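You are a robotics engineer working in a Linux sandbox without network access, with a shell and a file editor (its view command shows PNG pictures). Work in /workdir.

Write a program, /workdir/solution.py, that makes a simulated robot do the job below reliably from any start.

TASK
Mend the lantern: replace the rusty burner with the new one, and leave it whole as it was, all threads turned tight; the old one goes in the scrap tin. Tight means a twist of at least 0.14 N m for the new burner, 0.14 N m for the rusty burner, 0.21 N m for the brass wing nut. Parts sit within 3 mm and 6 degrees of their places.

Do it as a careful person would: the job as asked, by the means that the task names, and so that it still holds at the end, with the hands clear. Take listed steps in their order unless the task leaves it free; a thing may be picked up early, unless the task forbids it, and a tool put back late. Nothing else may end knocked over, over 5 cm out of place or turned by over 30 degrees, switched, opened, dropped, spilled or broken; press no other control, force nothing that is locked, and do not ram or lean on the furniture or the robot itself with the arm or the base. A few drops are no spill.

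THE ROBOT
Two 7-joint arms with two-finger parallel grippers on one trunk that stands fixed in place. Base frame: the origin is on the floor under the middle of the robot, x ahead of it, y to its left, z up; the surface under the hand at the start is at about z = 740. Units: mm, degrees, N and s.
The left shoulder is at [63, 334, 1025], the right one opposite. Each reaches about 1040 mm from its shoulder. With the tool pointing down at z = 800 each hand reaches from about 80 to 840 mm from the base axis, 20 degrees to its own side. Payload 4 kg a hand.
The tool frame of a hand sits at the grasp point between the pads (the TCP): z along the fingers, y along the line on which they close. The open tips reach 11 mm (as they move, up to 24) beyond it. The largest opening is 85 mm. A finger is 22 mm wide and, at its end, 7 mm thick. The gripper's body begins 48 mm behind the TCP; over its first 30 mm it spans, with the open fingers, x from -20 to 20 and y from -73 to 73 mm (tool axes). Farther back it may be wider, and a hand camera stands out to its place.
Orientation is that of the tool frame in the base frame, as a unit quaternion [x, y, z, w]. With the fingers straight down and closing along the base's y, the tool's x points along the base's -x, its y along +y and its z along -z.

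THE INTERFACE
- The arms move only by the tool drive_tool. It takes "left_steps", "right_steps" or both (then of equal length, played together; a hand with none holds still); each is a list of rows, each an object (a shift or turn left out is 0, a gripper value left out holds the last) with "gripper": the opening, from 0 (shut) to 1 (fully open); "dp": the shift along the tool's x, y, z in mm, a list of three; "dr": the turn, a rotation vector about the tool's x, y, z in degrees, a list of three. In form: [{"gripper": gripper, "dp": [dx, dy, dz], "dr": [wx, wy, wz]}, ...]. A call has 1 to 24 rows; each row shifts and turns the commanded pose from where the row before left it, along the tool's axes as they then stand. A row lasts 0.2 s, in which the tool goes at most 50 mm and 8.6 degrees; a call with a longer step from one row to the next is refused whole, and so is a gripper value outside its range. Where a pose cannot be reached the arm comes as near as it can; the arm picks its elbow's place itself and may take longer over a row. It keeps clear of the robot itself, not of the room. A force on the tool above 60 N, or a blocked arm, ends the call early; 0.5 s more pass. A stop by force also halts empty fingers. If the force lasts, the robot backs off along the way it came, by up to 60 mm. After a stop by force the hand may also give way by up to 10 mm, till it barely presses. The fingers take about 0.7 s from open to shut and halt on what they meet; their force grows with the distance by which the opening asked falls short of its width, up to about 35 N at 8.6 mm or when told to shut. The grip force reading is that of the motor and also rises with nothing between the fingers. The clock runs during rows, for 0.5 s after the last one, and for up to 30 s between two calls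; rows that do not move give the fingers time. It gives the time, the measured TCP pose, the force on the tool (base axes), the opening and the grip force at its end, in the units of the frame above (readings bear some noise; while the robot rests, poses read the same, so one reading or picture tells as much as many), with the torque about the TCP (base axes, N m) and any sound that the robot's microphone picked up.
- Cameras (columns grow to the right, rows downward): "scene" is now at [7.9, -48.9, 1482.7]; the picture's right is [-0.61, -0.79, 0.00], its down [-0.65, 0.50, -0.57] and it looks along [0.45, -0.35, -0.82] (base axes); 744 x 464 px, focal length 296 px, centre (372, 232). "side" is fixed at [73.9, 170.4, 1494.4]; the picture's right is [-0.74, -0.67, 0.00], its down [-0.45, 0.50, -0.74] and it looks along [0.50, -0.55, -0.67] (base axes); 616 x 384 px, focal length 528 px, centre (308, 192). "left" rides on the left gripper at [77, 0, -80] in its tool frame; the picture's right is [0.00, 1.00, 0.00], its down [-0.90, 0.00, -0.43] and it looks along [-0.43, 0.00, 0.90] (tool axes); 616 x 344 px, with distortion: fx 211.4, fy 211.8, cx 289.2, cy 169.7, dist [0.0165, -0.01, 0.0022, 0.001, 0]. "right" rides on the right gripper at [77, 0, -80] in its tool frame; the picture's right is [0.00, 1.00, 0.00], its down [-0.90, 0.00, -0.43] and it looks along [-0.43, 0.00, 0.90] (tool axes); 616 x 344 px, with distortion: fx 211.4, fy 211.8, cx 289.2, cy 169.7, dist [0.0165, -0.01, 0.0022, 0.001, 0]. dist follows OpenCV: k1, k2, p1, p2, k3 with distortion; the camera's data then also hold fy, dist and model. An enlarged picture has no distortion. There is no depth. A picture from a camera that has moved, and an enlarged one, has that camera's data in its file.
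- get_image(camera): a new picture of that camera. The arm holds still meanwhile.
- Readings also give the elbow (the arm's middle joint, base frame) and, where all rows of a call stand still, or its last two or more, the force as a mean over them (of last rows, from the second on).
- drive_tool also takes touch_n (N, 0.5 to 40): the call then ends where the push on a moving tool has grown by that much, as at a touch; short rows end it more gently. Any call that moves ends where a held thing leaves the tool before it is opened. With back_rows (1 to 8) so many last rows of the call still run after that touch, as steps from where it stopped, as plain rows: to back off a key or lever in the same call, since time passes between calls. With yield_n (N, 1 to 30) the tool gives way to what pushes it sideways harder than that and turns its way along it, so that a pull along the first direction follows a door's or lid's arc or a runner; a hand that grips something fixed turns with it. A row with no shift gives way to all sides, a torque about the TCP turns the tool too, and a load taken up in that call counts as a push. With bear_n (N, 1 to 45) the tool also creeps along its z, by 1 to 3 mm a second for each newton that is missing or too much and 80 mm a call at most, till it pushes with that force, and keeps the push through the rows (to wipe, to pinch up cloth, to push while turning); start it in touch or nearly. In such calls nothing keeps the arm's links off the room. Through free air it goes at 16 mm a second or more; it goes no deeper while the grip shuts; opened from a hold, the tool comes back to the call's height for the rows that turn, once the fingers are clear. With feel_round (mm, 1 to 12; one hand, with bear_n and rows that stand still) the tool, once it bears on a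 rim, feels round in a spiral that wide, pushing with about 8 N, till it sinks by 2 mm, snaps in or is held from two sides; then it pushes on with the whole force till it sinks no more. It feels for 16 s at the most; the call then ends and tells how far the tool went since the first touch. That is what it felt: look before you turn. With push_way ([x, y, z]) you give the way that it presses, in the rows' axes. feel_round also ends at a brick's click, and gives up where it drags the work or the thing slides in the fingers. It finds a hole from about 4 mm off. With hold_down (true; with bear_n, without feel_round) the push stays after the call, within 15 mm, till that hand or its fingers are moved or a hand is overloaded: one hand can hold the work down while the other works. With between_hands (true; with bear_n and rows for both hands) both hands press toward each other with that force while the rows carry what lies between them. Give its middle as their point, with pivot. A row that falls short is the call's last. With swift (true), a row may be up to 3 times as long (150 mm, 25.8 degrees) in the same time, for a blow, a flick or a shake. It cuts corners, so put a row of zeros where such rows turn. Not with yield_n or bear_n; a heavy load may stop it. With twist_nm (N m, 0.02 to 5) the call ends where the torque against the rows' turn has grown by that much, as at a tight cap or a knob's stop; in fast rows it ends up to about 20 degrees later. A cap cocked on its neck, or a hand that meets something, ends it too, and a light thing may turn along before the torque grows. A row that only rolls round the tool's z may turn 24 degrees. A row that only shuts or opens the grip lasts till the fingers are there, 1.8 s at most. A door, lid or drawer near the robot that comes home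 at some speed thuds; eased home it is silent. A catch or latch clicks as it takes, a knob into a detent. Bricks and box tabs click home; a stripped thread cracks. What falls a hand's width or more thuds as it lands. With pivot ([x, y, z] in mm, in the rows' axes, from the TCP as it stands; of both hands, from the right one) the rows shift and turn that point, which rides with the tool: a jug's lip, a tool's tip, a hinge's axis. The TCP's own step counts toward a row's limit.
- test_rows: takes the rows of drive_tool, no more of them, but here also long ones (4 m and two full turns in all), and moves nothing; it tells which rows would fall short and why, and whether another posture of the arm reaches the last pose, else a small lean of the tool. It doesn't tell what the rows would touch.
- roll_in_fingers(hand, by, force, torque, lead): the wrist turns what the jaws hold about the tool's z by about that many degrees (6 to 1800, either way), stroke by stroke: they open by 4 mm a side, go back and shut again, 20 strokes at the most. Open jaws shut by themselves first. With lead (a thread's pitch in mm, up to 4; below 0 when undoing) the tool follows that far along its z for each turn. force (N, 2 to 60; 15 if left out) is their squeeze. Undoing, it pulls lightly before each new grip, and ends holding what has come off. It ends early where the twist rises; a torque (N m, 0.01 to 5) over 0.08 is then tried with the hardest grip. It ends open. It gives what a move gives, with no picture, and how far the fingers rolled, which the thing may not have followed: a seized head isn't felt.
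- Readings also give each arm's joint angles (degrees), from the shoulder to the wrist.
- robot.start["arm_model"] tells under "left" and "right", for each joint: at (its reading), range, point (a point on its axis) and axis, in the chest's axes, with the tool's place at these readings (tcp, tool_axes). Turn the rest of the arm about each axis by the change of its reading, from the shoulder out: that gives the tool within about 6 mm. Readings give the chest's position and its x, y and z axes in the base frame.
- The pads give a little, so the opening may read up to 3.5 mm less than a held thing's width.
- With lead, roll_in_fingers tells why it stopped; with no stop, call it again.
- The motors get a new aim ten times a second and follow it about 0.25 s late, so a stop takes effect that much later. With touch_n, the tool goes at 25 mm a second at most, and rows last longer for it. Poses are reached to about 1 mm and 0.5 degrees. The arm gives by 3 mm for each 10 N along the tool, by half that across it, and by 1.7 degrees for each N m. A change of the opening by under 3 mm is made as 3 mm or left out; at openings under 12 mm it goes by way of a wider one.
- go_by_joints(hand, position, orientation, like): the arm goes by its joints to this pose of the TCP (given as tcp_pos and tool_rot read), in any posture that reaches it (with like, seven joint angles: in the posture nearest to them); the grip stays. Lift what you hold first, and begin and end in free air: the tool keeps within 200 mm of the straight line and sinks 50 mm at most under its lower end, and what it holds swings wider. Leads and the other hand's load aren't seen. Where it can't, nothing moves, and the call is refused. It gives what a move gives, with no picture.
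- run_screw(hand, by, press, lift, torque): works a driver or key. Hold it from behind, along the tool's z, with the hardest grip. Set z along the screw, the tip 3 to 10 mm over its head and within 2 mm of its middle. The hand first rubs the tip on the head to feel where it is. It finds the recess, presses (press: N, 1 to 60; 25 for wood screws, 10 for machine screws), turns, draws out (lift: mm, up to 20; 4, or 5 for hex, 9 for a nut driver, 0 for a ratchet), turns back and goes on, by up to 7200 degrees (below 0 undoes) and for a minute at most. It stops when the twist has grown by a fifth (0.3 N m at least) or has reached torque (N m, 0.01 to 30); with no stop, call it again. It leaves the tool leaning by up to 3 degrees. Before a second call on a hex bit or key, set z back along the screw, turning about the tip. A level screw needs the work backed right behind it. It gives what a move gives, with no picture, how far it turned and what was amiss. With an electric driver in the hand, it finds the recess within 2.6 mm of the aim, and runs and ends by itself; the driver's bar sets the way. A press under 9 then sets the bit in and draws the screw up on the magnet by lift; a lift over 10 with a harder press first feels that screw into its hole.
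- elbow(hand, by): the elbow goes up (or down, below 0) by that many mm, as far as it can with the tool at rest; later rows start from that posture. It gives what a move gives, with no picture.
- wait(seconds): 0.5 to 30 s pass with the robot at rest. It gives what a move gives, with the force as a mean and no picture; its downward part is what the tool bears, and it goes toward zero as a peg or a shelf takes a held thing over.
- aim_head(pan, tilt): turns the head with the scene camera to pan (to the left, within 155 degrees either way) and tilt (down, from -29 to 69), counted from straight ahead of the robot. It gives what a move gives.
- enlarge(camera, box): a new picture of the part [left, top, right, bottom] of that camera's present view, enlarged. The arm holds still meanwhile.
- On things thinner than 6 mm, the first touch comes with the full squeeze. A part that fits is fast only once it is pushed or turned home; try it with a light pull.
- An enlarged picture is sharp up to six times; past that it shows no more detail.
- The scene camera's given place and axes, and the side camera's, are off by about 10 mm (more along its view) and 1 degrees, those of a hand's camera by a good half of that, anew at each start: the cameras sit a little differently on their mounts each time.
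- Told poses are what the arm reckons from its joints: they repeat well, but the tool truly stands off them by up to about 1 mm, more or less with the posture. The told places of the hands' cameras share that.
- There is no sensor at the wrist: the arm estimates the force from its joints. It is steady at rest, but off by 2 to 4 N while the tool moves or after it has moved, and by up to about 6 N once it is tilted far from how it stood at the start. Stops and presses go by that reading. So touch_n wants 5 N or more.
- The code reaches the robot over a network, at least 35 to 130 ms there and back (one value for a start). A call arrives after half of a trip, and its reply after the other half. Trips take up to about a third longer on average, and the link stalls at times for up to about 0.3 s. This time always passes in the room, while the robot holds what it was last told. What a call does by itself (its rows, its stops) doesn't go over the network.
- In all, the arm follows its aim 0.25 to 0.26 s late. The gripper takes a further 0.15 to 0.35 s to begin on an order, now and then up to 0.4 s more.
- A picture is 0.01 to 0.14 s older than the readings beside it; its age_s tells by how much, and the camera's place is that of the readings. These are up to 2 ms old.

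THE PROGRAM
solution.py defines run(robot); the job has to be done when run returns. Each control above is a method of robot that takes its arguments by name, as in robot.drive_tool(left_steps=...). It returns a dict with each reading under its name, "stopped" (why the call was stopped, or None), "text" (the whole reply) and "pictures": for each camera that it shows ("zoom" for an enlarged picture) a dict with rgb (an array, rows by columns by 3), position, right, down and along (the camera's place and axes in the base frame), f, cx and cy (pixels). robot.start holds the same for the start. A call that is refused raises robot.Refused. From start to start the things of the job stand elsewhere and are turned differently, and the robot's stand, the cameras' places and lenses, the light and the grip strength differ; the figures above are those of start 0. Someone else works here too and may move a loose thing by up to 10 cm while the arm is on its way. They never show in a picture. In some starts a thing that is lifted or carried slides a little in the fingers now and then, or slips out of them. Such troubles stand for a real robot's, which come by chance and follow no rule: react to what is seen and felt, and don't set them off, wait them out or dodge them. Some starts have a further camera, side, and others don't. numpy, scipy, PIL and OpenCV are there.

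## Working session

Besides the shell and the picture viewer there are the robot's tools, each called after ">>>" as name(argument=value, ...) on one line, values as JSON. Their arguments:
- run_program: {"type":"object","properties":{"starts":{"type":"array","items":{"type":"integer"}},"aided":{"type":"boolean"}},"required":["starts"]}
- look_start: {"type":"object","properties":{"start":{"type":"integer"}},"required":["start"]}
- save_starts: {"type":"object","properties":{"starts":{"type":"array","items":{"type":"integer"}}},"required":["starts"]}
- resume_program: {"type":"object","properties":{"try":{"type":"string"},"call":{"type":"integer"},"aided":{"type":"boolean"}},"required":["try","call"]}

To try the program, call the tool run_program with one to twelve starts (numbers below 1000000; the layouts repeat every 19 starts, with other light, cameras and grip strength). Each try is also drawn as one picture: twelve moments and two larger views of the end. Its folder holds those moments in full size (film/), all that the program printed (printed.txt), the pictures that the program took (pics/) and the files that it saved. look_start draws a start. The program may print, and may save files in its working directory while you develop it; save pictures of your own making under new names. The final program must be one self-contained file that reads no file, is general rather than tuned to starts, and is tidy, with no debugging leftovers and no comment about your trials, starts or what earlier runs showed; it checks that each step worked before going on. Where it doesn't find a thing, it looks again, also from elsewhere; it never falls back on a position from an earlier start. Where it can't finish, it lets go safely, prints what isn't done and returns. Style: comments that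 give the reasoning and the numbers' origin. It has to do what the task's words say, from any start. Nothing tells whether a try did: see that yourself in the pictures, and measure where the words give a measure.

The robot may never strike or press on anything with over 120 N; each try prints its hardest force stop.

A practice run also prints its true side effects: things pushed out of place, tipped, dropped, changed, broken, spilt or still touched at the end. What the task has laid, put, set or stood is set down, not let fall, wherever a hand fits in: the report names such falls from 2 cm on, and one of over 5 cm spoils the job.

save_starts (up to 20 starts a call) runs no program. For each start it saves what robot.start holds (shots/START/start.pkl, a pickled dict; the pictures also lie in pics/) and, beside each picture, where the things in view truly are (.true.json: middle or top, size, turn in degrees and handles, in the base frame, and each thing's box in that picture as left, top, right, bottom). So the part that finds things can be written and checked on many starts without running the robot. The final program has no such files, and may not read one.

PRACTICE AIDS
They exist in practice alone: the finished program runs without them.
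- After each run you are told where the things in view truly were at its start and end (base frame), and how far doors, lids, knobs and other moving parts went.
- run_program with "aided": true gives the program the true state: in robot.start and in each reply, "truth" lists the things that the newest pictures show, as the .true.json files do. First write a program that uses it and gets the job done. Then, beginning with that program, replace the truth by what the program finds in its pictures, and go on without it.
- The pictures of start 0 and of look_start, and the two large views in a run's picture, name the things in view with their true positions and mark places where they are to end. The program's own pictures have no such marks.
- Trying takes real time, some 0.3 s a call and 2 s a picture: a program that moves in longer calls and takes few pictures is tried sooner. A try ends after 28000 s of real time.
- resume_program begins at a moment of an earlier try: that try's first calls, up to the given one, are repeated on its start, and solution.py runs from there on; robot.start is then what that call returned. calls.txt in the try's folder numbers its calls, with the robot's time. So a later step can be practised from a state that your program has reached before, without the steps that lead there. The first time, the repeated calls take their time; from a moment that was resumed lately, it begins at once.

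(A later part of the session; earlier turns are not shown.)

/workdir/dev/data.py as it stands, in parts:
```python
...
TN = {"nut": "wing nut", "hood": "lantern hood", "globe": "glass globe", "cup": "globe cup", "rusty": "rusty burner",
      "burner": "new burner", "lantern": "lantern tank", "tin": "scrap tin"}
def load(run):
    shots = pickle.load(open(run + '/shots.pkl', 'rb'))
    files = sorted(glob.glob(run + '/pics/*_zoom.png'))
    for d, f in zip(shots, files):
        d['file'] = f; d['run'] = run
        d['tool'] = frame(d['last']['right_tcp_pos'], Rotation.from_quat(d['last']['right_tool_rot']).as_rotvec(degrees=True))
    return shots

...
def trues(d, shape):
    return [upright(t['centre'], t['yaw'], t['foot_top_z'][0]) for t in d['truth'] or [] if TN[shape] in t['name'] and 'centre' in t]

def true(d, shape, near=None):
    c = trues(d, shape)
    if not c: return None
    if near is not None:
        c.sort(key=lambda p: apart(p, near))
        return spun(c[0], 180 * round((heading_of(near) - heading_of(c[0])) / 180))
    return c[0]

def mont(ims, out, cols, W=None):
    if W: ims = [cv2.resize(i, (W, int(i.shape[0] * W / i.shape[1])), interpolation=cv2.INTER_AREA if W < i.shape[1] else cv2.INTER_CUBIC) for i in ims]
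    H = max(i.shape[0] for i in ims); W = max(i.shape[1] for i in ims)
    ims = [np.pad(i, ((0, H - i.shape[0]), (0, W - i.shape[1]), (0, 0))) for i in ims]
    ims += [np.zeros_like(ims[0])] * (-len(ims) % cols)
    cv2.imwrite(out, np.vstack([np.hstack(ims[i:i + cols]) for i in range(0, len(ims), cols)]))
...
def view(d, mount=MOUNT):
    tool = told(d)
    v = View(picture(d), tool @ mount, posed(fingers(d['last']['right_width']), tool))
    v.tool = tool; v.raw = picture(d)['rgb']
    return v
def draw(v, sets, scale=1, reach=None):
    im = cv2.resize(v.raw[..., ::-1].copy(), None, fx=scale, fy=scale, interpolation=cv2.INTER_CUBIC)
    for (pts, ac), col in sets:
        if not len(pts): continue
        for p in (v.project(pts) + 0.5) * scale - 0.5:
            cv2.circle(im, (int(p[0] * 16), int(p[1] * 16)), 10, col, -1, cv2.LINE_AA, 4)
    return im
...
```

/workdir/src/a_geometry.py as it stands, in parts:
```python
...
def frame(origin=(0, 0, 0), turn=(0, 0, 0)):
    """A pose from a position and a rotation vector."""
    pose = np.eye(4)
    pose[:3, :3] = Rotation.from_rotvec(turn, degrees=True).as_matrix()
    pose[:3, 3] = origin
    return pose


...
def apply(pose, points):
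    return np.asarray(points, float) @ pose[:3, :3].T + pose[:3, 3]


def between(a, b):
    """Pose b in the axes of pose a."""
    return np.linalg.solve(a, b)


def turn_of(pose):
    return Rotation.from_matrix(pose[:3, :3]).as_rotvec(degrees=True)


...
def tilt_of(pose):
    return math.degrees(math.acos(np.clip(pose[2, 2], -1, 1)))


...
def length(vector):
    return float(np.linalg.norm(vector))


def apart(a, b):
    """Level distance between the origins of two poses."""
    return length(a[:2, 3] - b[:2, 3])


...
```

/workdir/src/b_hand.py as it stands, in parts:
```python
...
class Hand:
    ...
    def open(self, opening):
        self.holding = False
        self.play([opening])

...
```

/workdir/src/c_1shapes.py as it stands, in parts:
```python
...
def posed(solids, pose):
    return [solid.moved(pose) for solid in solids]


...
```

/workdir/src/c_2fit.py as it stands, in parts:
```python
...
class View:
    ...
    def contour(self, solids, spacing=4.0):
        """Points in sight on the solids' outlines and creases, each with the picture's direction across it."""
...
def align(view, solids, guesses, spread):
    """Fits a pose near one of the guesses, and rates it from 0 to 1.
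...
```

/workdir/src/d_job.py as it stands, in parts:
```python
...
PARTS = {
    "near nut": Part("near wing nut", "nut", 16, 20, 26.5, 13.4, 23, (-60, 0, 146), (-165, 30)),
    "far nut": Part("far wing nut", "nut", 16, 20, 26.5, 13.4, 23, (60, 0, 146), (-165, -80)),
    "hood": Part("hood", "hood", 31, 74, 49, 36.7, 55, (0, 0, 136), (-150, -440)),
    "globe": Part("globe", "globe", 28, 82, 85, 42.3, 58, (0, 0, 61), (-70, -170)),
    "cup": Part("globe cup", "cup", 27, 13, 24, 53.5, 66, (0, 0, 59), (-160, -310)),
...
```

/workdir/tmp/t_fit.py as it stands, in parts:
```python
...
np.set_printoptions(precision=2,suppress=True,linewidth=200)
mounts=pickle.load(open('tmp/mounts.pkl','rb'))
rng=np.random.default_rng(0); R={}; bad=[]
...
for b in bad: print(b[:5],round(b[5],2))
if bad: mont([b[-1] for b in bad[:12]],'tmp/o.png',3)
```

```bash
cd /workdir; cat > tmp/t_hand.py <<'EOF'
import sys; sys.path.insert(0,'dev'); sys.path.insert(0,'tmp')
from data import *
np.set_printoptions(precision=2,suppress=True,linewidth=200)
mounts=pickle.load(open('tmp/mounts.pkl','rb'))
PIV=dict(hood=39.6,nut=6,globe=70,cup=7,burner=10)
ims=[]
for r in mounts:
    for d in load(r):
        if 'in_hand' not in d['where']: continue
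        name=d['name']; shape=PARTS[name].shape; v=view(d,mounts[r])
        T=true(d,shape,d['tool'])
        t=sorted([t for t in d['truth'] if TN[shape] in t['name']],key=lambda t:length(np.subtract(t['centre'][:2],T[:2,3])))[0]
        v.screens=v.screens+[s for sh in TN for p in trues(d,sh) if not (sh==shape and apart(p,T)<1) and apart(p,T)<150 for s in posed(SHAPES[sh],p)]
        piv=frame((0,0,PIV[shape]))
        G=v.tool@frame((0,0,PARTS[name].grip),(180,0,0))@piv
        S=posed(SHAPES[shape],np.linalg.inv(piv))
        pose,sc=align(v,S,[G],(.6,.4,2.5,.3,4,1 if shape=='hood' else 8 if shape=='nut' else 0))
        e=between(G,pose); P=pose@np.linalg.inv(piv); c=apply(P,(0,0,t['size'][2]/2))
        print(r[-10:],d['call'],shape,e[:3,3],turn_of(e),'tilt %.1f/%d'%(tilt_of(P),t['tilt']),'centre err',c-t['centre'],'%.2f'%sc)
        if shape in('hood','globe') : ims.append(draw(v,[(v.contour(posed(S,pose),7),(0,255,255))],2)[:,350:900])
mont(ims[:4]+ims[-4:],'tmp/o.png',4,480)
EOF
python tmp/t_hand.py
```

```text
34_start11 224 burner [-0.22  0.01 -0.27] [-0.02  0.07  0.  ] tilt 0.4/0 centre err [-0.13  0.25 -0.67] 0.55
34_start11 250 cup [-0.91 -0.02  0.33] [-0.06 -0.46 -0.  ] tilt 0.9/0 centre err [0.38 0.39 0.93] 0.45
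34_start11 254 cup [-0.89 -0.01  0.35] [-0.06 -0.29 -0.  ] tilt 0.7/0 centre err [ 0.31 -0.82  0.05] 0.45
34_start11 258 cup [-0.9  -0.03  0.37] [-0.06 -0.28 -0.  ] tilt 0.7/0 centre err [ 0.69 -0.03  0.96] 0.45
34_start11 262 cup [-0.88 -0.02  0.37] [-0.06 -0.23 -0.  ] tilt 0.7/0 centre err [0.11 0.26 1.07] 0.45
34_start11 266 cup [-0.88 -0.02  0.36] [-0.06 -0.22 -0.  ] tilt 0.7/0 centre err [ 1.   -0.13  1.05] 0.44
34_start17 222 burner [0.16 0.11 0.24] [ 0.03 -0.11 -0.  ] tilt 0.2/0 centre err [-0.22  0.46 -0.16] 0.57
34_start17 263 cup [ 0.45  0.14 -0.18] [-0.03 -0.37 -0.  ] tilt 0.3/0 centre err [-0.46 -0.04 -0.08] 0.49
34_start17 277 globe [-0.23  0.11  0.11] [ 0.03 -0.21  0.  ] tilt 0.3/1 centre err [ 0.4  -1.22  0.01] 0.45
34_start17 292 hood [0.1  0.46 0.12] [ 0.06 -0.99  1.56] tilt 0.9/5 centre err [ 0.16  0.52 -1.58] 0.29
34_start17 296 hood [ 0.07  0.07 -0.44] [ 0.01 -0.1  -0.49] tilt 0.1/5 centre err [-0.91  0.06 -2.14] 0.22
34_start17 300 hood [-0.01  0.05 -0.25] [-0.   -1.33 -0.51] tilt 1.3/5 centre err [-0.03 -0.55 -1.75] 0.23
34_start17 304 hood [0.15 0.4  0.13] [ 0.06 -1.04  1.58] tilt 1.0/5 centre err [-0.21  0.15 -1.47] 0.29
34_start17 308 hood [0.13 0.38 0.09] [ 0.07 -1.12  1.54] tilt 1.1/5 centre err [ 0.07  0.44 -1.41] 0.28
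34_start21 219 burner [-0.71  0.1   0.61] [-0.04  0.36 -0.  ] tilt 0.1/0 centre err [0.83 0.15 0.71] 0.55
34_start21 279 cup [ 1.15  0.06 -0.23] [ 0.03  0.18 -0.  ] tilt 0.4/0 centre err [-0.1   0.04 -0.63] 0.47
34_start21 293 globe [ 0.88  0.08 -3.17] [-0.    0.24 -0.  ] tilt 0.5/1 centre err [-0.47 -0.64  0.34] 0.45
34_start21 309 hood [-0.24 -0.02 -0.45] [0.1  2.81 0.46] tilt 2.1/0 centre err [ 1.29 -1.09  0.05] 0.55
34_start21 313 hood [-0.46  0.03 -0.38] [0.11 1.52 0.44] tilt 0.4/0 centre err [ 0.49 -0.7   0.11] 0.53
34_start21 317 hood [-0.36 -0.05 -0.35] [0.08 2.36 0.43] tilt 1.3/0 centre err [ 0.58 -0.69  0.34] 0.54
34_start21 321 hood [-0.34 -0.05 -0.38] [0.08 2.88 0.44] tilt 1.8/0 centre err [ 0.67 -0.59  0.72] 0.54
34_start21 325 hood [-0.    0.13  1.67] [ 0.04 -0.07 -1.18] tilt 1.2/5 centre err [ 1.55 -1.41  1.17] 0.26
034_start3 218 burner [0.46 0.05 0.22] [ 0.06  0.16 -0.  ] tilt 0.6/1 centre err [-0.13 -1.01 -0.88] 0.56
034_start3 222 burner [0.46 0.07 0.22] [ 0.05  0.26 -0.  ] tilt 0.5/1 centre err [-0.13 -0.59 -0.67] 0.55
034_start3 277 cup [-1.07  0.1   0.53] [ 0.01 -0.33 -0.  ] tilt 0.9/0 centre err [-0.04 -0.75  0.52] 0.48
034_start3 291 globe [-0.47  0.11  0.01] [ 0.03 -0.21  0.  ] tilt 0.3/0 centre err [ 0.27 -0.58  0.81] 0.43
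034_start3 305 hood [-0.21  0.17 -0.25] [0.04 0.88 0.46] tilt 0.7/0 centre err [ 0.42 -0.13 -0.05] 0.55
034_start3 320 nut [-0.06  0.15  0.18] [-0.01 -0.89 -0.  ] tilt 0.7/0 centre err [-0.39 -0.82  0.18] 0.61
034_start3 362 nut [ 0.09  0.15 -0.34] [-0.01 -0.93 -1.15] tilt 0.6/0 centre err [-0.47 -0.31 -0.14] 0.59
034_start6 218 burner [-0.46 -0.03  0.52] [ 0.11 -0.03 -0.  ] tilt 0.1/0 centre err [ 0.14 -0.03  0.82] 0.55
034_start6 262 cup [-0.21  0.06  1.18] [-0.08 -0.48 -0.  ] tilt 0.2/0 centre err [-0.21  0.07 -0.12] 0.49
034_start6 276 globe [0.21 0.08 0.03] [-0.01 -0.13 -0.  ] tilt 0.1/0 centre err [-0.15  0.08  0.23] 0.43
034_start6 290 hood [-0.06  0.06  0.29] [0.18 0.48 0.34] tilt 0.3/0 centre err [ 0.5   0.18 -0.01] 0.60
034_start6 305 nut [ 0.05  0.07 -0.07] [ 0.01 -1.2  -0.4 ] tilt 1.1/0 centre err [-0.25 -0.04 -0.07] 0.62
034_start6 346 nut [-0.14  0.15  0.5 ] [-0.02 -1.24  0.29] tilt 1.2/1 centre err [-0.04 -0.16  0.6 ] 0.59
```

```bash
cd /workdir; sed -i "s/(.6,.4,2.5,.3,4,1 if shape/(.6,.4,2.5,4 if shape=='hood' else .3,4,1 if shape/" tmp/t_hand.py; python tmp/t_hand.py | grep hood;  grep -n "hood" runs/034_start17/log.txt | cut -c1-200 | sed -n 1,60p | grep -v "undo_nut\|PIC" | head -30
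```

```text
34_start17 292 hood [0.27 0.18 0.78] [ 4.96  0.03 -0.09] tilt 5.0/5 centre err [ 0.27  0.48 -0.91] 0.55
34_start17 296 hood [0.24 0.16 0.75] [ 5.    0.02 -0.1 ] tilt 5.0/5 centre err [-0.66  0.37 -0.94] 0.54
34_start17 300 hood [0.28 0.17 0.89] [ 4.99 -0.08 -0.11] tilt 5.0/5 centre err [ 0.28 -0.24 -0.59] 0.55
34_start17 304 hood [0.34 0.15 0.89] [ 5.04 -0.02 -0.08] tilt 5.1/5 centre err [-0.07  0.13 -0.7 ] 0.56
34_start17 308 hood [0.3  0.17 0.93] [ 5.03 -0.04 -0.09] tilt 5.1/5 centre err [ 0.19  0.46 -0.56] 0.55
34_start21 309 hood [-0.21 -0.03 -0.47] [0.27 2.85 0.47] tilt 2.2/0 centre err [ 1.3  -1.1   0.03] 0.54
34_start21 313 hood [-0.45  0.02 -0.4 ] [0.33 1.52 0.45] tilt 0.5/0 centre err [ 0.5  -0.71  0.1 ] 0.53
34_start21 317 hood [-0.34 -0.08 -0.37] [0.25 2.5  0.44] tilt 1.4/0 centre err [ 0.58 -0.72  0.32] 0.54
34_start21 321 hood [-0.32 -0.07 -0.36] [0.29 2.88 0.46] tilt 1.8/0 centre err [ 0.68 -0.61  0.73] 0.54
34_start21 325 hood [-0.36  0.14  0.99] [5.22 2.83 0.37] tilt 5.5/5 centre err [ 1.31 -0.89  0.5 ] 0.53
034_start3 305 hood [-0.26  0.15 -0.28] [0.12 0.9  0.45] tilt 0.7/0 centre err [ 0.37 -0.13 -0.08] 0.55
034_start6 290 hood [-0.08  0.06  0.29] [0.35 0.46 0.33] tilt 0.4/0 centre err [ 0.48  0.19 -0.01] 0.60
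11:11 t29 survey/calibrate R5 [615.5 -75.4 999.6] b-113 F[0 -0 1] Tz-0.10 w85.2 J35,-124 e1308 |hood 671 -79 913 y-93 t0 |tank 671 -79 820 y-93 t0 
13:13 t31 survey/calibrate R4 [615.2 -75.5 1000.0] b-22 F[1 -1 1] Tz-0.11 w85.2 J-34,-59 e1306 |hood 671 -79 913 y-93 t0 |tank 671 -79 820 y-93 t0 
14:14 t32 survey/calibrate R2 [633.5 -121.3 999.5] b-22 F[0 -1 0] Tz-0.02 w85.2 J-33,-54 e1307 |hood 671 -79 913 y-93 t0 |tank 671 -79 820 y-93 t0 
16:16 t34 survey/calibrate R4 [634.0 -121.3 999.4] b68 F[1 -1 0] Tz-0.08 w85.2 J-52,29 e1285 |hood 671 -79 913 y-93 t0 |tank 671 -79 820 y-93 t0 
17:17 t35 survey/calibrate R2 [615.0 -76.0 999.7] b67 F[1 -2 0] Tz-0.03 w85.2 J-51,25 e1287 |hood 671 -79 913 y-93 t0 |tank 671 -79 820 y-93 t0 
19:19 t37 survey/calibrate R4 [614.7 -75.2 999.3] b158 F[0 -2 0] Tz-0.06 w85.2 J-67,110 e1259 |hood 671 -79 913 y-93 t0 |tank 671 -79 820 y-93 t0 
20:20 t38 survey/calibrate R2 [633.8 -120.8 999.9] b157 F[1 -0 -0] Tz-0.16 w85.2 J-67,115 e1260 |hood 671 -79 913 y-93 t0 |tank 671 -79 820 y-93 t0 
22:22 t41 survey/calibrate/lift_elbow Relbow [633.7 -120.7 999.8] b157 F[0 -1 0] Tz-0.11 w85.2 J-5,136 e1322 |hood 671 -79 913 y-93 t0 |tank 671 -79 820 y-93 t0 
38:37 t65 carry_lantern/pick_up/travel R14 [670.7 -81.8 979.8] b-93 F[1 -2 0] Tz0.00 w70.4 J50,-97 e1261 |hood 671 -79 913 y-93 t0 |tank 671 -79 820 y-93 t0 
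40:39 t66 carry_lantern/pick_up/close_on R1 [670.7 -81.7 979.7] b-93 F[1 -2 -0] Tz-0.01 w70.4 J50,-97 e1262 |hood 671 -79 913 y-93 t0 |tank 671 -79 820 y-93 t0 
41:40 t69 carry_lantern/pick_up/close_on R11 [670.5 -81.2 927.6] b-93 F[2 -1 0] Tz0.10 w70.4 J49,-94 e1252 |hood 671 -79 913 y-93 t0 |tank 671 -79 820 y-93 t0 
42:41 t71 pick_up/close_on/shut R1 [670.6 -81.1 928.4] b-93 F[2 -1 1] Tz0.00 w36.7 J49,-94 e1252 |hood 671 -79 913 y-93 t0 |tank 671 -79 820 y-93 t0 
43:42 t72 carry_lantern R3 [671.2 -81.4 934.0] b-93 F[0 -2 -6] Tz-0.18 w36.7 J49,-94 e1253 |hood 671 -79 919 y-93 t0 |tank 671 -79 825 y-93 t0 
44:43 t75 carry_lantern/set_down/travel R10 [541.7 -141.3 936.1] b-15 F[1 -2 -6] Tz-0.08 w36.7 J38,-15 e1338 |hood 540 -141 921 y-15 t0 |tank 539 -141 827 y-15 t0 
45:44 t77 carry_lantern/set_down R8 [542.3 -140.9 928.7] b-15 F[0 -2 -3] Tz-0.04 w36.7 J38,-15 e1336 |hood 540 -140 913 y-15 t0 |tank 540 -140 820 y-15 t0 ['stopped in row 8 (right hand): the force on
46:45 t78 set_down/let_go/open R1 [542.3 -140.9 928.9] b-15 F[0 -2 0] Tz-0.02 w70.4 J38,-15 e1336 |hood 540 -140 913 y-15 t0 |tank 540 -140 820 y-15 t0 
47:46 t80 carry_lantern/set_down R4 [541.9 -140.9 980.1] b-15 F[1 -1 -1] Tz-0.10 w70.4 J38,-17 e1349 |hood 540 -140 913 y-15 t0 |tank 540 -140 820 y-15 t0 
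57:56 t95 lift_elbow Relbow [541.8 -140.7 980.2] b-15 F[0 -2 -1] Tz-0.26 w70.4 J12,-28 e1364 |hood 541 -141 913 y-15 t0 |tank 541 -141 820 y-15 t0 
143:142 t358 lift_off/over_lantern/travel R10 [541.6 -141.0 979.5] b-15 F[1 -1 0] Tz0.02 w55.6 J-30,-49 e1372 |hood 541 -142 913 y-15 t0 |tank 541 -142 820 y-15 t0 
146:145 t359 lift_off/close_on R1 [541.1 -142.4 979.6] b-15 F[0 -1 -0] Tz-0.16 w55.6 J-30,-49 e1373 |hood 541 -142 913 y-15 t0 |tank 541 -142 820 y-15 t0 
147:146 t362 lift_off/close_on R11 [540.8 -141.9 924.3] b-15 F[2 -1 1] Tz-0.04 w55.6 J-30,-51 e1359 |hood 541 -142 913 y-15 t0 |tank 541 -142 820 y-15 t0 
148:147 t363 lift_off/close_on/shut R1 [541.0 -142.3 925.5] b-15 F[2 -1 3] Tz-0.09 w36.7 J-30,-51 e1360 |hood 541 -142 913 y-15 t0 |tank 541 -142 820 y-15 t0 
149:148 t366 lift_off R8 [540.5 -142.3 954.6] b-15 F[1 -1 -1] Tz-0.09 w36.7 J-30,-50 e1368 |hood 540 -142 942 y-15 t0 |tank 541 -142 820 y-15 t0 
150:149 t371 park/set_down/travel R24 [393.2 -556.6 797.0] b-15 F[1 -1 -0] Tz-0.05 w36.7 J-26,-6 e1360 |hood 393 -557 785 y-15 t0 |tank 541 -142 820 y-15 t0 
151:150 t372 park/set_down/travel R1 [390.2 -580.1 796.8] b-15 F[0 -1 -1] Tz-0.07 w36.7 J-28,-4 e1354 |hood 390 -580 784 y-15 t0 |tank 541 -142 820 y-15 t0 
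152:151 t374 park/set_down R7 [389.5 -579.7 789.6] b-15 F[1 -1 0] Tz-0.08 w36.7 J-27,-5 e1351 |hood 389 -580 777 y-15 t0 |tank 541 -142 820 y-15 t0 ['stopped in row 7 (right hand): the force on the to
153:152 t375 set_down/let_go/open R1 [389.7 -580.0 789.3] b-15 F[1 -1 0] Tz-0.08 w63.2 J-27,-5 e1351 |hood 390 -580 777 y-15 t0 |tank 541 -142 820 y-15 t0 
154:153 t377 park/set_down R4 [390.0 -580.5 844.1] b-15 F[0 -1 1] Tz-0.07 w63.2 J-31,-0 e1376 |hood 390 -580 777 y-15 t0 |tank 541 -142 820 y-15 t0 
301:284 t610 refit/pick_up/travel R14 [389.3 -580.0 843.8] b-15 F[1 -1 -1] Tz0.02 w62.7 J-16,11 e1386 |hood 390 -580 777 y-15 t0 |tank 541 -142 820 y-15 t0 
303:286 t611 refit/pick_up/close_on R1 [389.6 -579.7 844.0] b-15 F[2 -2 -1] Tz0.01 w62.7 J-16,11 e1386 |hood 390 -580 777 y-15 t0 |tank 541 -142 820 y-15 t0 
```

View /workdir/tmp/o.png

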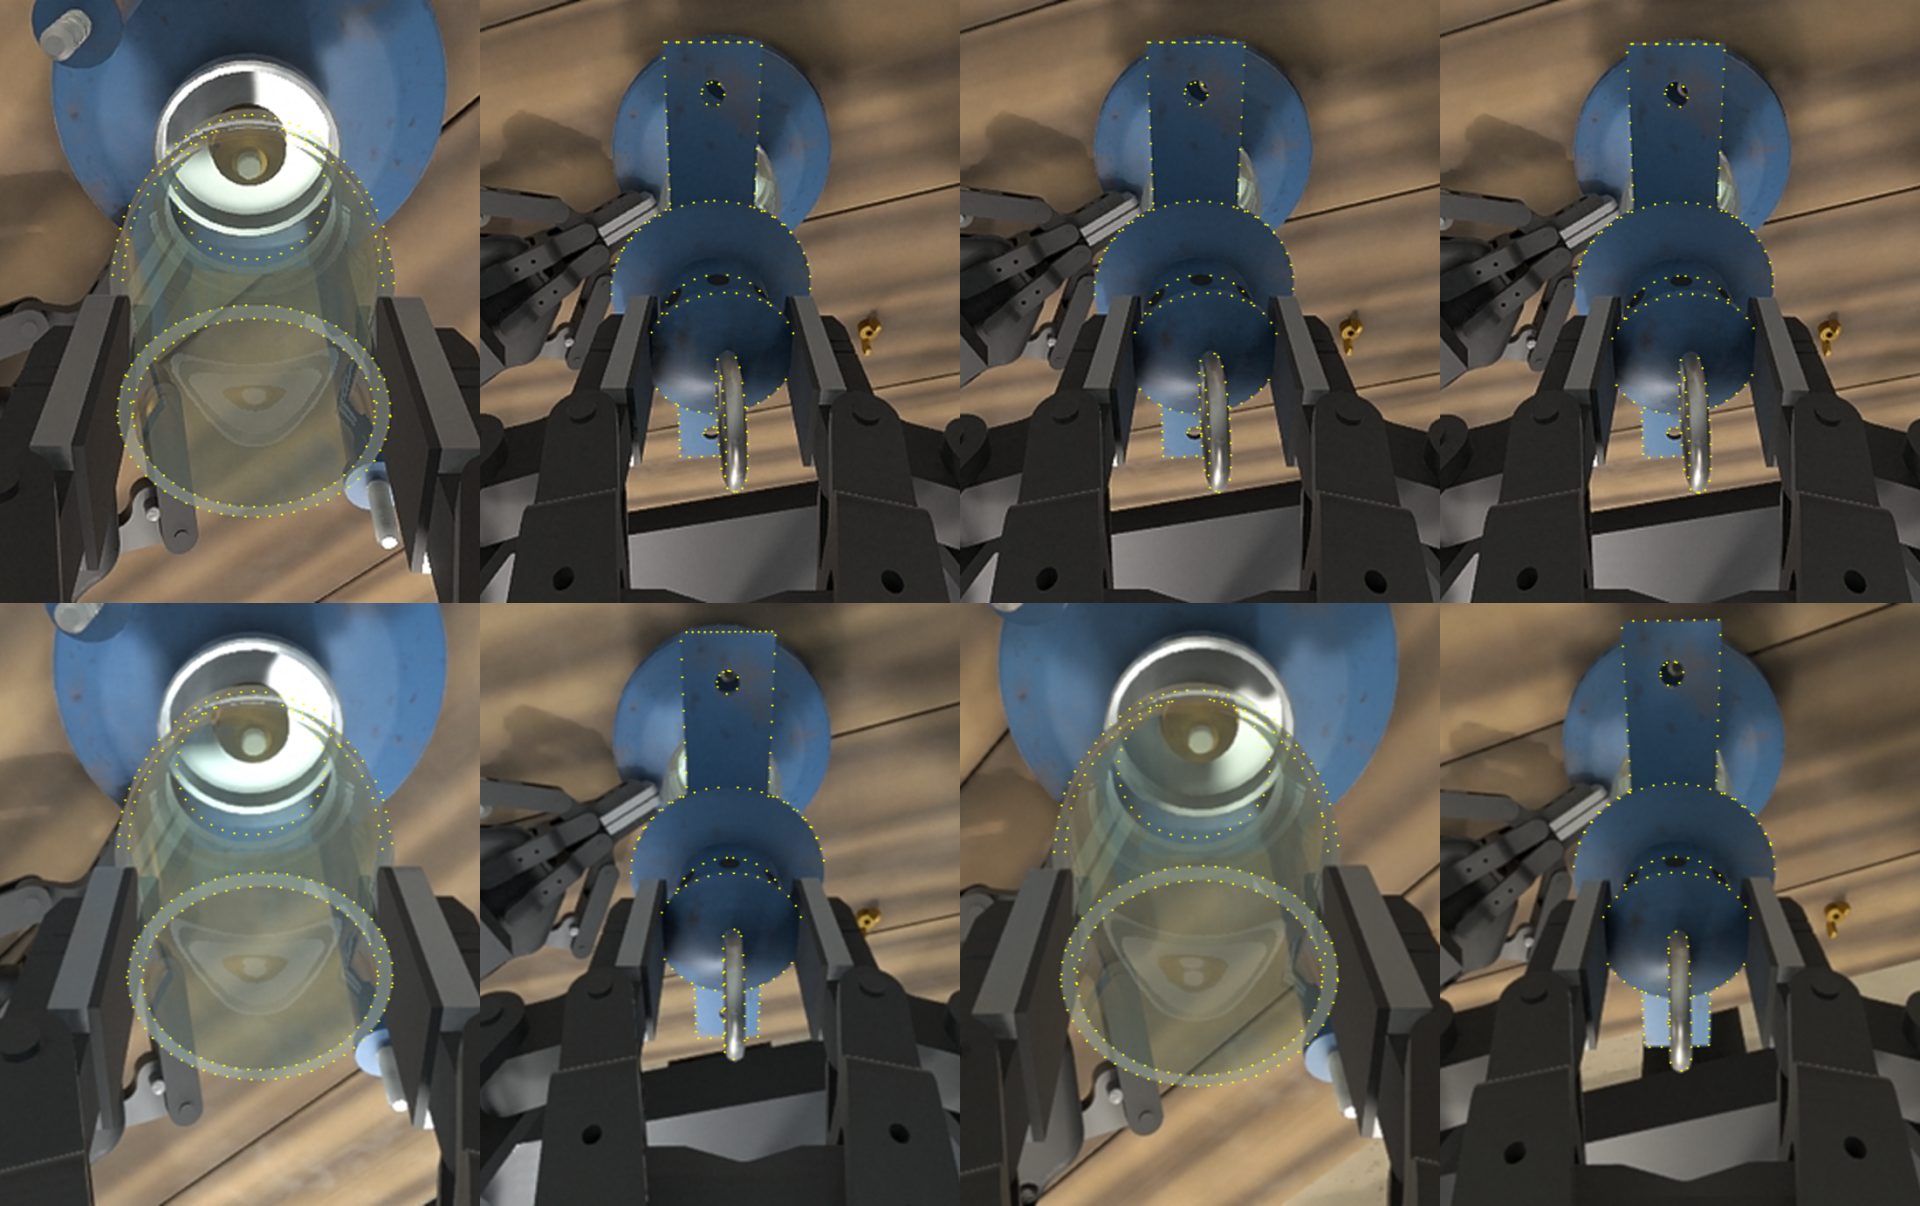

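```bash
cd /workdir && ls && wc -l src/* dev/*.py && cat src/a_geometry.py src/b_hand.py
```

```text
dev
pics
runs
shots
solution.py
src
start0
tab.py
tmp
  105 src/a_geometry.py
  165 src/b_hand.py
   82 src/c_1shapes.py
  175 src/c_2fit.py
  551 src/d_job.py
  156 dev/base.py
   57 dev/data.py
  114 dev/eye_aid.py
   20 dev/grid.py
   68 dev/log.py
   27 dev/mk.py
   12 dev/mont.py
   19 dev/tools.py
 1551 total
import copy
import math
from dataclasses import dataclass

import cv2
import numpy as np
from scipy.spatial.transform import Rotation

BENCH = 740.0                 # height of the bench top, from the robot's description
UP = np.array([0.0, 0.0, 1.0])


class Trouble(Exception):
    """A step did not work; the message says which."""


class Dropped(Trouble):
    """The held part is no longer in the fingers."""


# ---------------------------------------------------------------- poses (4 x 4 matrices; mm, degrees)

def frame(origin=(0, 0, 0), turn=(0, 0, 0)):
    """A pose from a position and a rotation vector."""
    pose = np.eye(4)
    pose[:3, :3] = Rotation.from_rotvec(turn, degrees=True).as_matrix()
    pose[:3, 3] = origin
    return pose


def upright(xy, heading=0.0, z=BENCH):
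    return frame((xy[0], xy[1], z), (0, 0, heading))


def pointing_down(point, bearing, lean=0.0):
    """A tool pose. The camera stands toward `bearing`; `lean` swings the tips toward the camera's side."""
    return frame(point, (0, 0, bearing)) @ frame(turn=(180, 0, 0)) @ frame(turn=(0, lean, 0))


def shifted(pose, dx=0.0, dy=0.0, dz=0.0):
    return frame((dx, dy, dz)) @ pose


def spun(pose, angle):
    """The pose turned about the vertical through its own origin."""
    turned = frame(turn=(0, 0, angle)) @ pose
    turned[:3, 3] = pose[:3, 3]
    return turned


def apply(pose, points):
    return np.asarray(points, float) @ pose[:3, :3].T + pose[:3, 3]


def between(a, b):
    """Pose b in the axes of pose a."""
    return np.linalg.solve(a, b)


def turn_of(pose):
    return Rotation.from_matrix(pose[:3, :3]).as_rotvec(degrees=True)


def azimuth(vector):
    return math.degrees(math.atan2(vector[1], vector[0]))


def heading_of(pose):
    return azimuth(pose[:3, 0])


def tilt_of(pose):
    return math.degrees(math.acos(np.clip(pose[2, 2], -1, 1)))


def toward(angle):
    return np.array([math.cos(math.radians(angle)), math.sin(math.radians(angle))])


def wrap(angle, period=360.0):
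    return (angle + period / 2) % period - period / 2


def length(vector):
    return float(np.linalg.norm(vector))


def apart(a, b):
    """Level distance between the origins of two poses."""
    return length(a[:2, 3] - b[:2, 3])


def blend(a, b, share, spin=0.0):
    """The pose `share` of the way from a to b; `spin` says which way round the vertical it goes."""
    rest = turn_of(between(a, spun(b, -spin)))
    pose = spun(a @ frame(turn=share * rest), share * spin)
    pose[:3, 3] = a[:3, 3] + share * (b[:3, 3] - a[:3, 3])
    return pose


def line(a, b, step=40.0, spin=0.0, turn=8.2):
    """Poses from a (left out) to b, close enough for one row each (the limits: 50 mm, 8.6 degrees)."""
    angle = abs(spin) + length(turn_of(between(a, spun(b, -spin))))
    count = max(1, math.ceil(max(length(b[:3, 3] - a[:3, 3]) / step, angle / turn) - 1e-6))
    return [blend(a, b, (i + 1) / count, spin) for i in range(count)]


# ---------------------------------------------------------------- the arms

class Link:
    """The robot, with its newest readings kept."""

    def __init__(self, robot):
        self.robot = robot
        self.last = robot.start

    def call(self, name, **arguments):
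        reply = getattr(self.robot, name)(**arguments)
        if "right_tcp_pos" in reply:
            self.last = reply
        return reply


def tip_depth(opening):
    """How far the finger tips reach beyond the TCP: they swing forward as they close."""
    return float(np.interp(opening, [21, 42, 59, 85], [23.7, 22, 19, 11]))


def hand_points(opening):
    """Points on the outside of the gripper, in the tool's axes, for keeping it clear of things."""
    half, tip = opening / 2, tip_depth(opening)
    finger = [(11, half, tip), (11, half + 7, tip), (11, half + 13, tip - 7), (11, half + 13, tip - 22),
              (13, half + 22, tip - 36), (14, half + 31, tip - 50), (14, 0.6 * half + 45, tip - 72),
              (14, 0.3 * half + 57, -76)]
    points = [(x * sx, y * sy, z) for x, y, z in finger for sx in (-1, 0, 1) for sy in (-1, 1)]
    points += [(x, y, -48) for x in (-20, 0, 20) for y in (-20, 0, 20)]                  # palm
    points += [(x, y, -85) for x in (-54, -42, -30, 48, 64, 82, 99) for y in (-16, 0, 16)]  # box and camera
    points += [(*(45 * toward(a)), -110) for a in range(0, 360, 20)]                     # wrist
    return np.array(points, float)


class Hand:
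    """One arm. Rows count from the pose last commanded, so that pose is kept here as `aim`."""

    WRIST = 309.5             # from the TCP back to the wrist's middle, by the arm model
    REACH = (270.0, 712.0)    # shoulder to wrist: the links are 420 and 314 long, with the elbow not quite straight

    def __init__(self, link, side):
        self.link, self.side = link, side
        self.sense = 1 if side == "right" else -1    # the way the last joint counts, seen from above
        start = link.robot.start
        self.shoulder = np.add(start["chest position"], start["arm_model"][side]["point"][1]) \
            if "arm_model" in start else np.array([60.0, -330.0 * self.sense, 1025.0])
        self.aim = self.pose
        self.holding = False

    def read(self, name):
        return self.link.last[f"{self.side}_{name}"]

    @property
    def pose(self):
        return frame(self.read("tcp_pos"), Rotation.from_quat(self.read("tool_rot")).as_rotvec(degrees=True))

    @property
    def width(self):
        return self.read("width")

    def outward(self, pose):
        """The direction from the shoulder to the wrist."""
        return azimuth(pose[:3, 3] - self.WRIST * pose[:3, 2] - self.shoulder)

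    def wrist_angle(self, pose):
        """The last joint's angle with the elbow up: 0 when the camera stands away from the shoulder."""
        return wrap(heading_of(pose) - self.outward(pose))

    def reaches(self, pose):
        """The last joint ends at 175 degrees, and the elbow's drift takes up to 25 of them."""
        stretch = length(pose[:3, 3] - self.WRIST * pose[:3, 2] - self.shoulder)
        return self.REACH[0] < stretch < self.REACH[1] and abs(self.wrist_angle(pose)) <= 150

    def spin_to(self, goal):
        """The turn about the vertical to the goal's bearing that keeps the last joint off its end stop."""
        joint = self.sense * self.read("joint angles")[6]
        now = joint + wrap(self.wrist_angle(self.aim) - joint)
        return self.wrist_angle(goal) - now + wrap(self.outward(goal) - self.outward(self.aim))

    def play(self, steps, opening=None, **options):
        """Runs steps of a row each: a pose, an opening in mm, or None to stand still. Returns why it stopped."""
        for first in range(0, len(steps), 24):
            rows, aims = [], [self.aim]
            for step in steps[first:first + 24]:
                if step is None:
                    rows.append({})
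                elif np.isscalar(step):
                    rows.append({"gripper": step / 85})
                else:                                # rounded as the robot rounds them, so that `aim` stays true
                    change = between(aims[-1], step)
                    shift, turn = change[:3, 3].round(1), turn_of(change).round(2)
                    rows.append({"dp": shift.tolist(), "dr": turn.tolist()})
                    aims.append(aims[-1] @ frame(shift, turn))
            if opening is not None and first == 0:
                rows[0]["gripper"] = opening / 85
            stopped = self.link.call("drive_tool", **{f"{self.side}_steps": rows}, **options)["stopped"]
            self.aim = self.reached(aims) if stopped else aims[-1]
            if "bear_n" in options:
                self.aim = self.pose
            if self.holding and self.width < 1.5:
                self.holding = False
                raise Dropped("the part slipped out of the fingers")
            if stopped:
                return stopped
        return None

    def reached(self, aims):
        """After a stop the commanded pose lies on the planned path, where the tool got to."""
        pose = self.pose

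        def miss(aim):
            change = between(aim, pose)
            return math.hypot(length(change[:3, 3]), 2 * length(turn_of(change)))

        path = [blend(a, b, share) for a, b in zip(aims, aims[1:]) for share in np.linspace(0, 1, 13)]
        best = min(path, key=miss, default=aims[0])
        return best if miss(best) < 3.5 else pose

    def move(self, goal, step=40.0, spin=0.0, **options):
        return self.play(line(self.aim, goal, step, spin), **options)

    def rise(self, height, step=20.0, **options):
        return self.move(shifted(self.aim, dz=height), step, **options)

    def arrive(self, goal):
        """Ends a move through free air: makes up for any drift between `aim` and the tool."""
        for _ in range(3):
            change = between(goal, self.pose)
            if length(change[:3, 3]) < 2 and length(turn_of(change)) < 0.8:
                return
            self.aim = self.pose
            self.move(goal, 15)
        if length(between(goal, self.pose)[:3, 3]) > 6:
            raise Trouble(f"the {self.side} hand does not get to its place")

    @staticmethod
    def rolls(start, angle, rise=0.0, turn=23.0):
        """Steps of a roll, anticlockwise from above; a row that only rolls may turn 24 degrees."""
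        count = max(1, math.ceil(abs(angle) / turn))
        return [start @ frame((0, 0, -rise * i / count), (0, 0, -angle * i / count)) for i in range(1, count + 1)]

    def roll(self, angle, rise=0.0, turn=23.0, **options):
        return self.play(self.rolls(self.aim, angle, rise, turn), **options)

    def open(self, opening):
        self.holding = False
        self.play([opening])

    def shut(self):
        self.play([0.0])
        return self.width

    def unfold(self, goal):
        """Goes to a pose in the plain posture, elbow up. From some others the first joint runs into its stop."""
        like = [self.sense * self.outward(goal), 20, 0, 80, 0, 80, self.sense * self.wrist_angle(goal)]
        self.link.call("go_by_joints", hand=self.side, position=goal[:3, 3].tolist(), like=like,
                       orientation=Rotation.from_matrix(goal[:3, :3]).as_quat().tolist())
        self.aim = goal
        self.arrive(goal)

    def lift_elbow(self):
        """Rolling makes the elbow wander sideways and down, toward the other arm or the bench."""
        self.link.call("elbow", hand=self.side, by=200)
```

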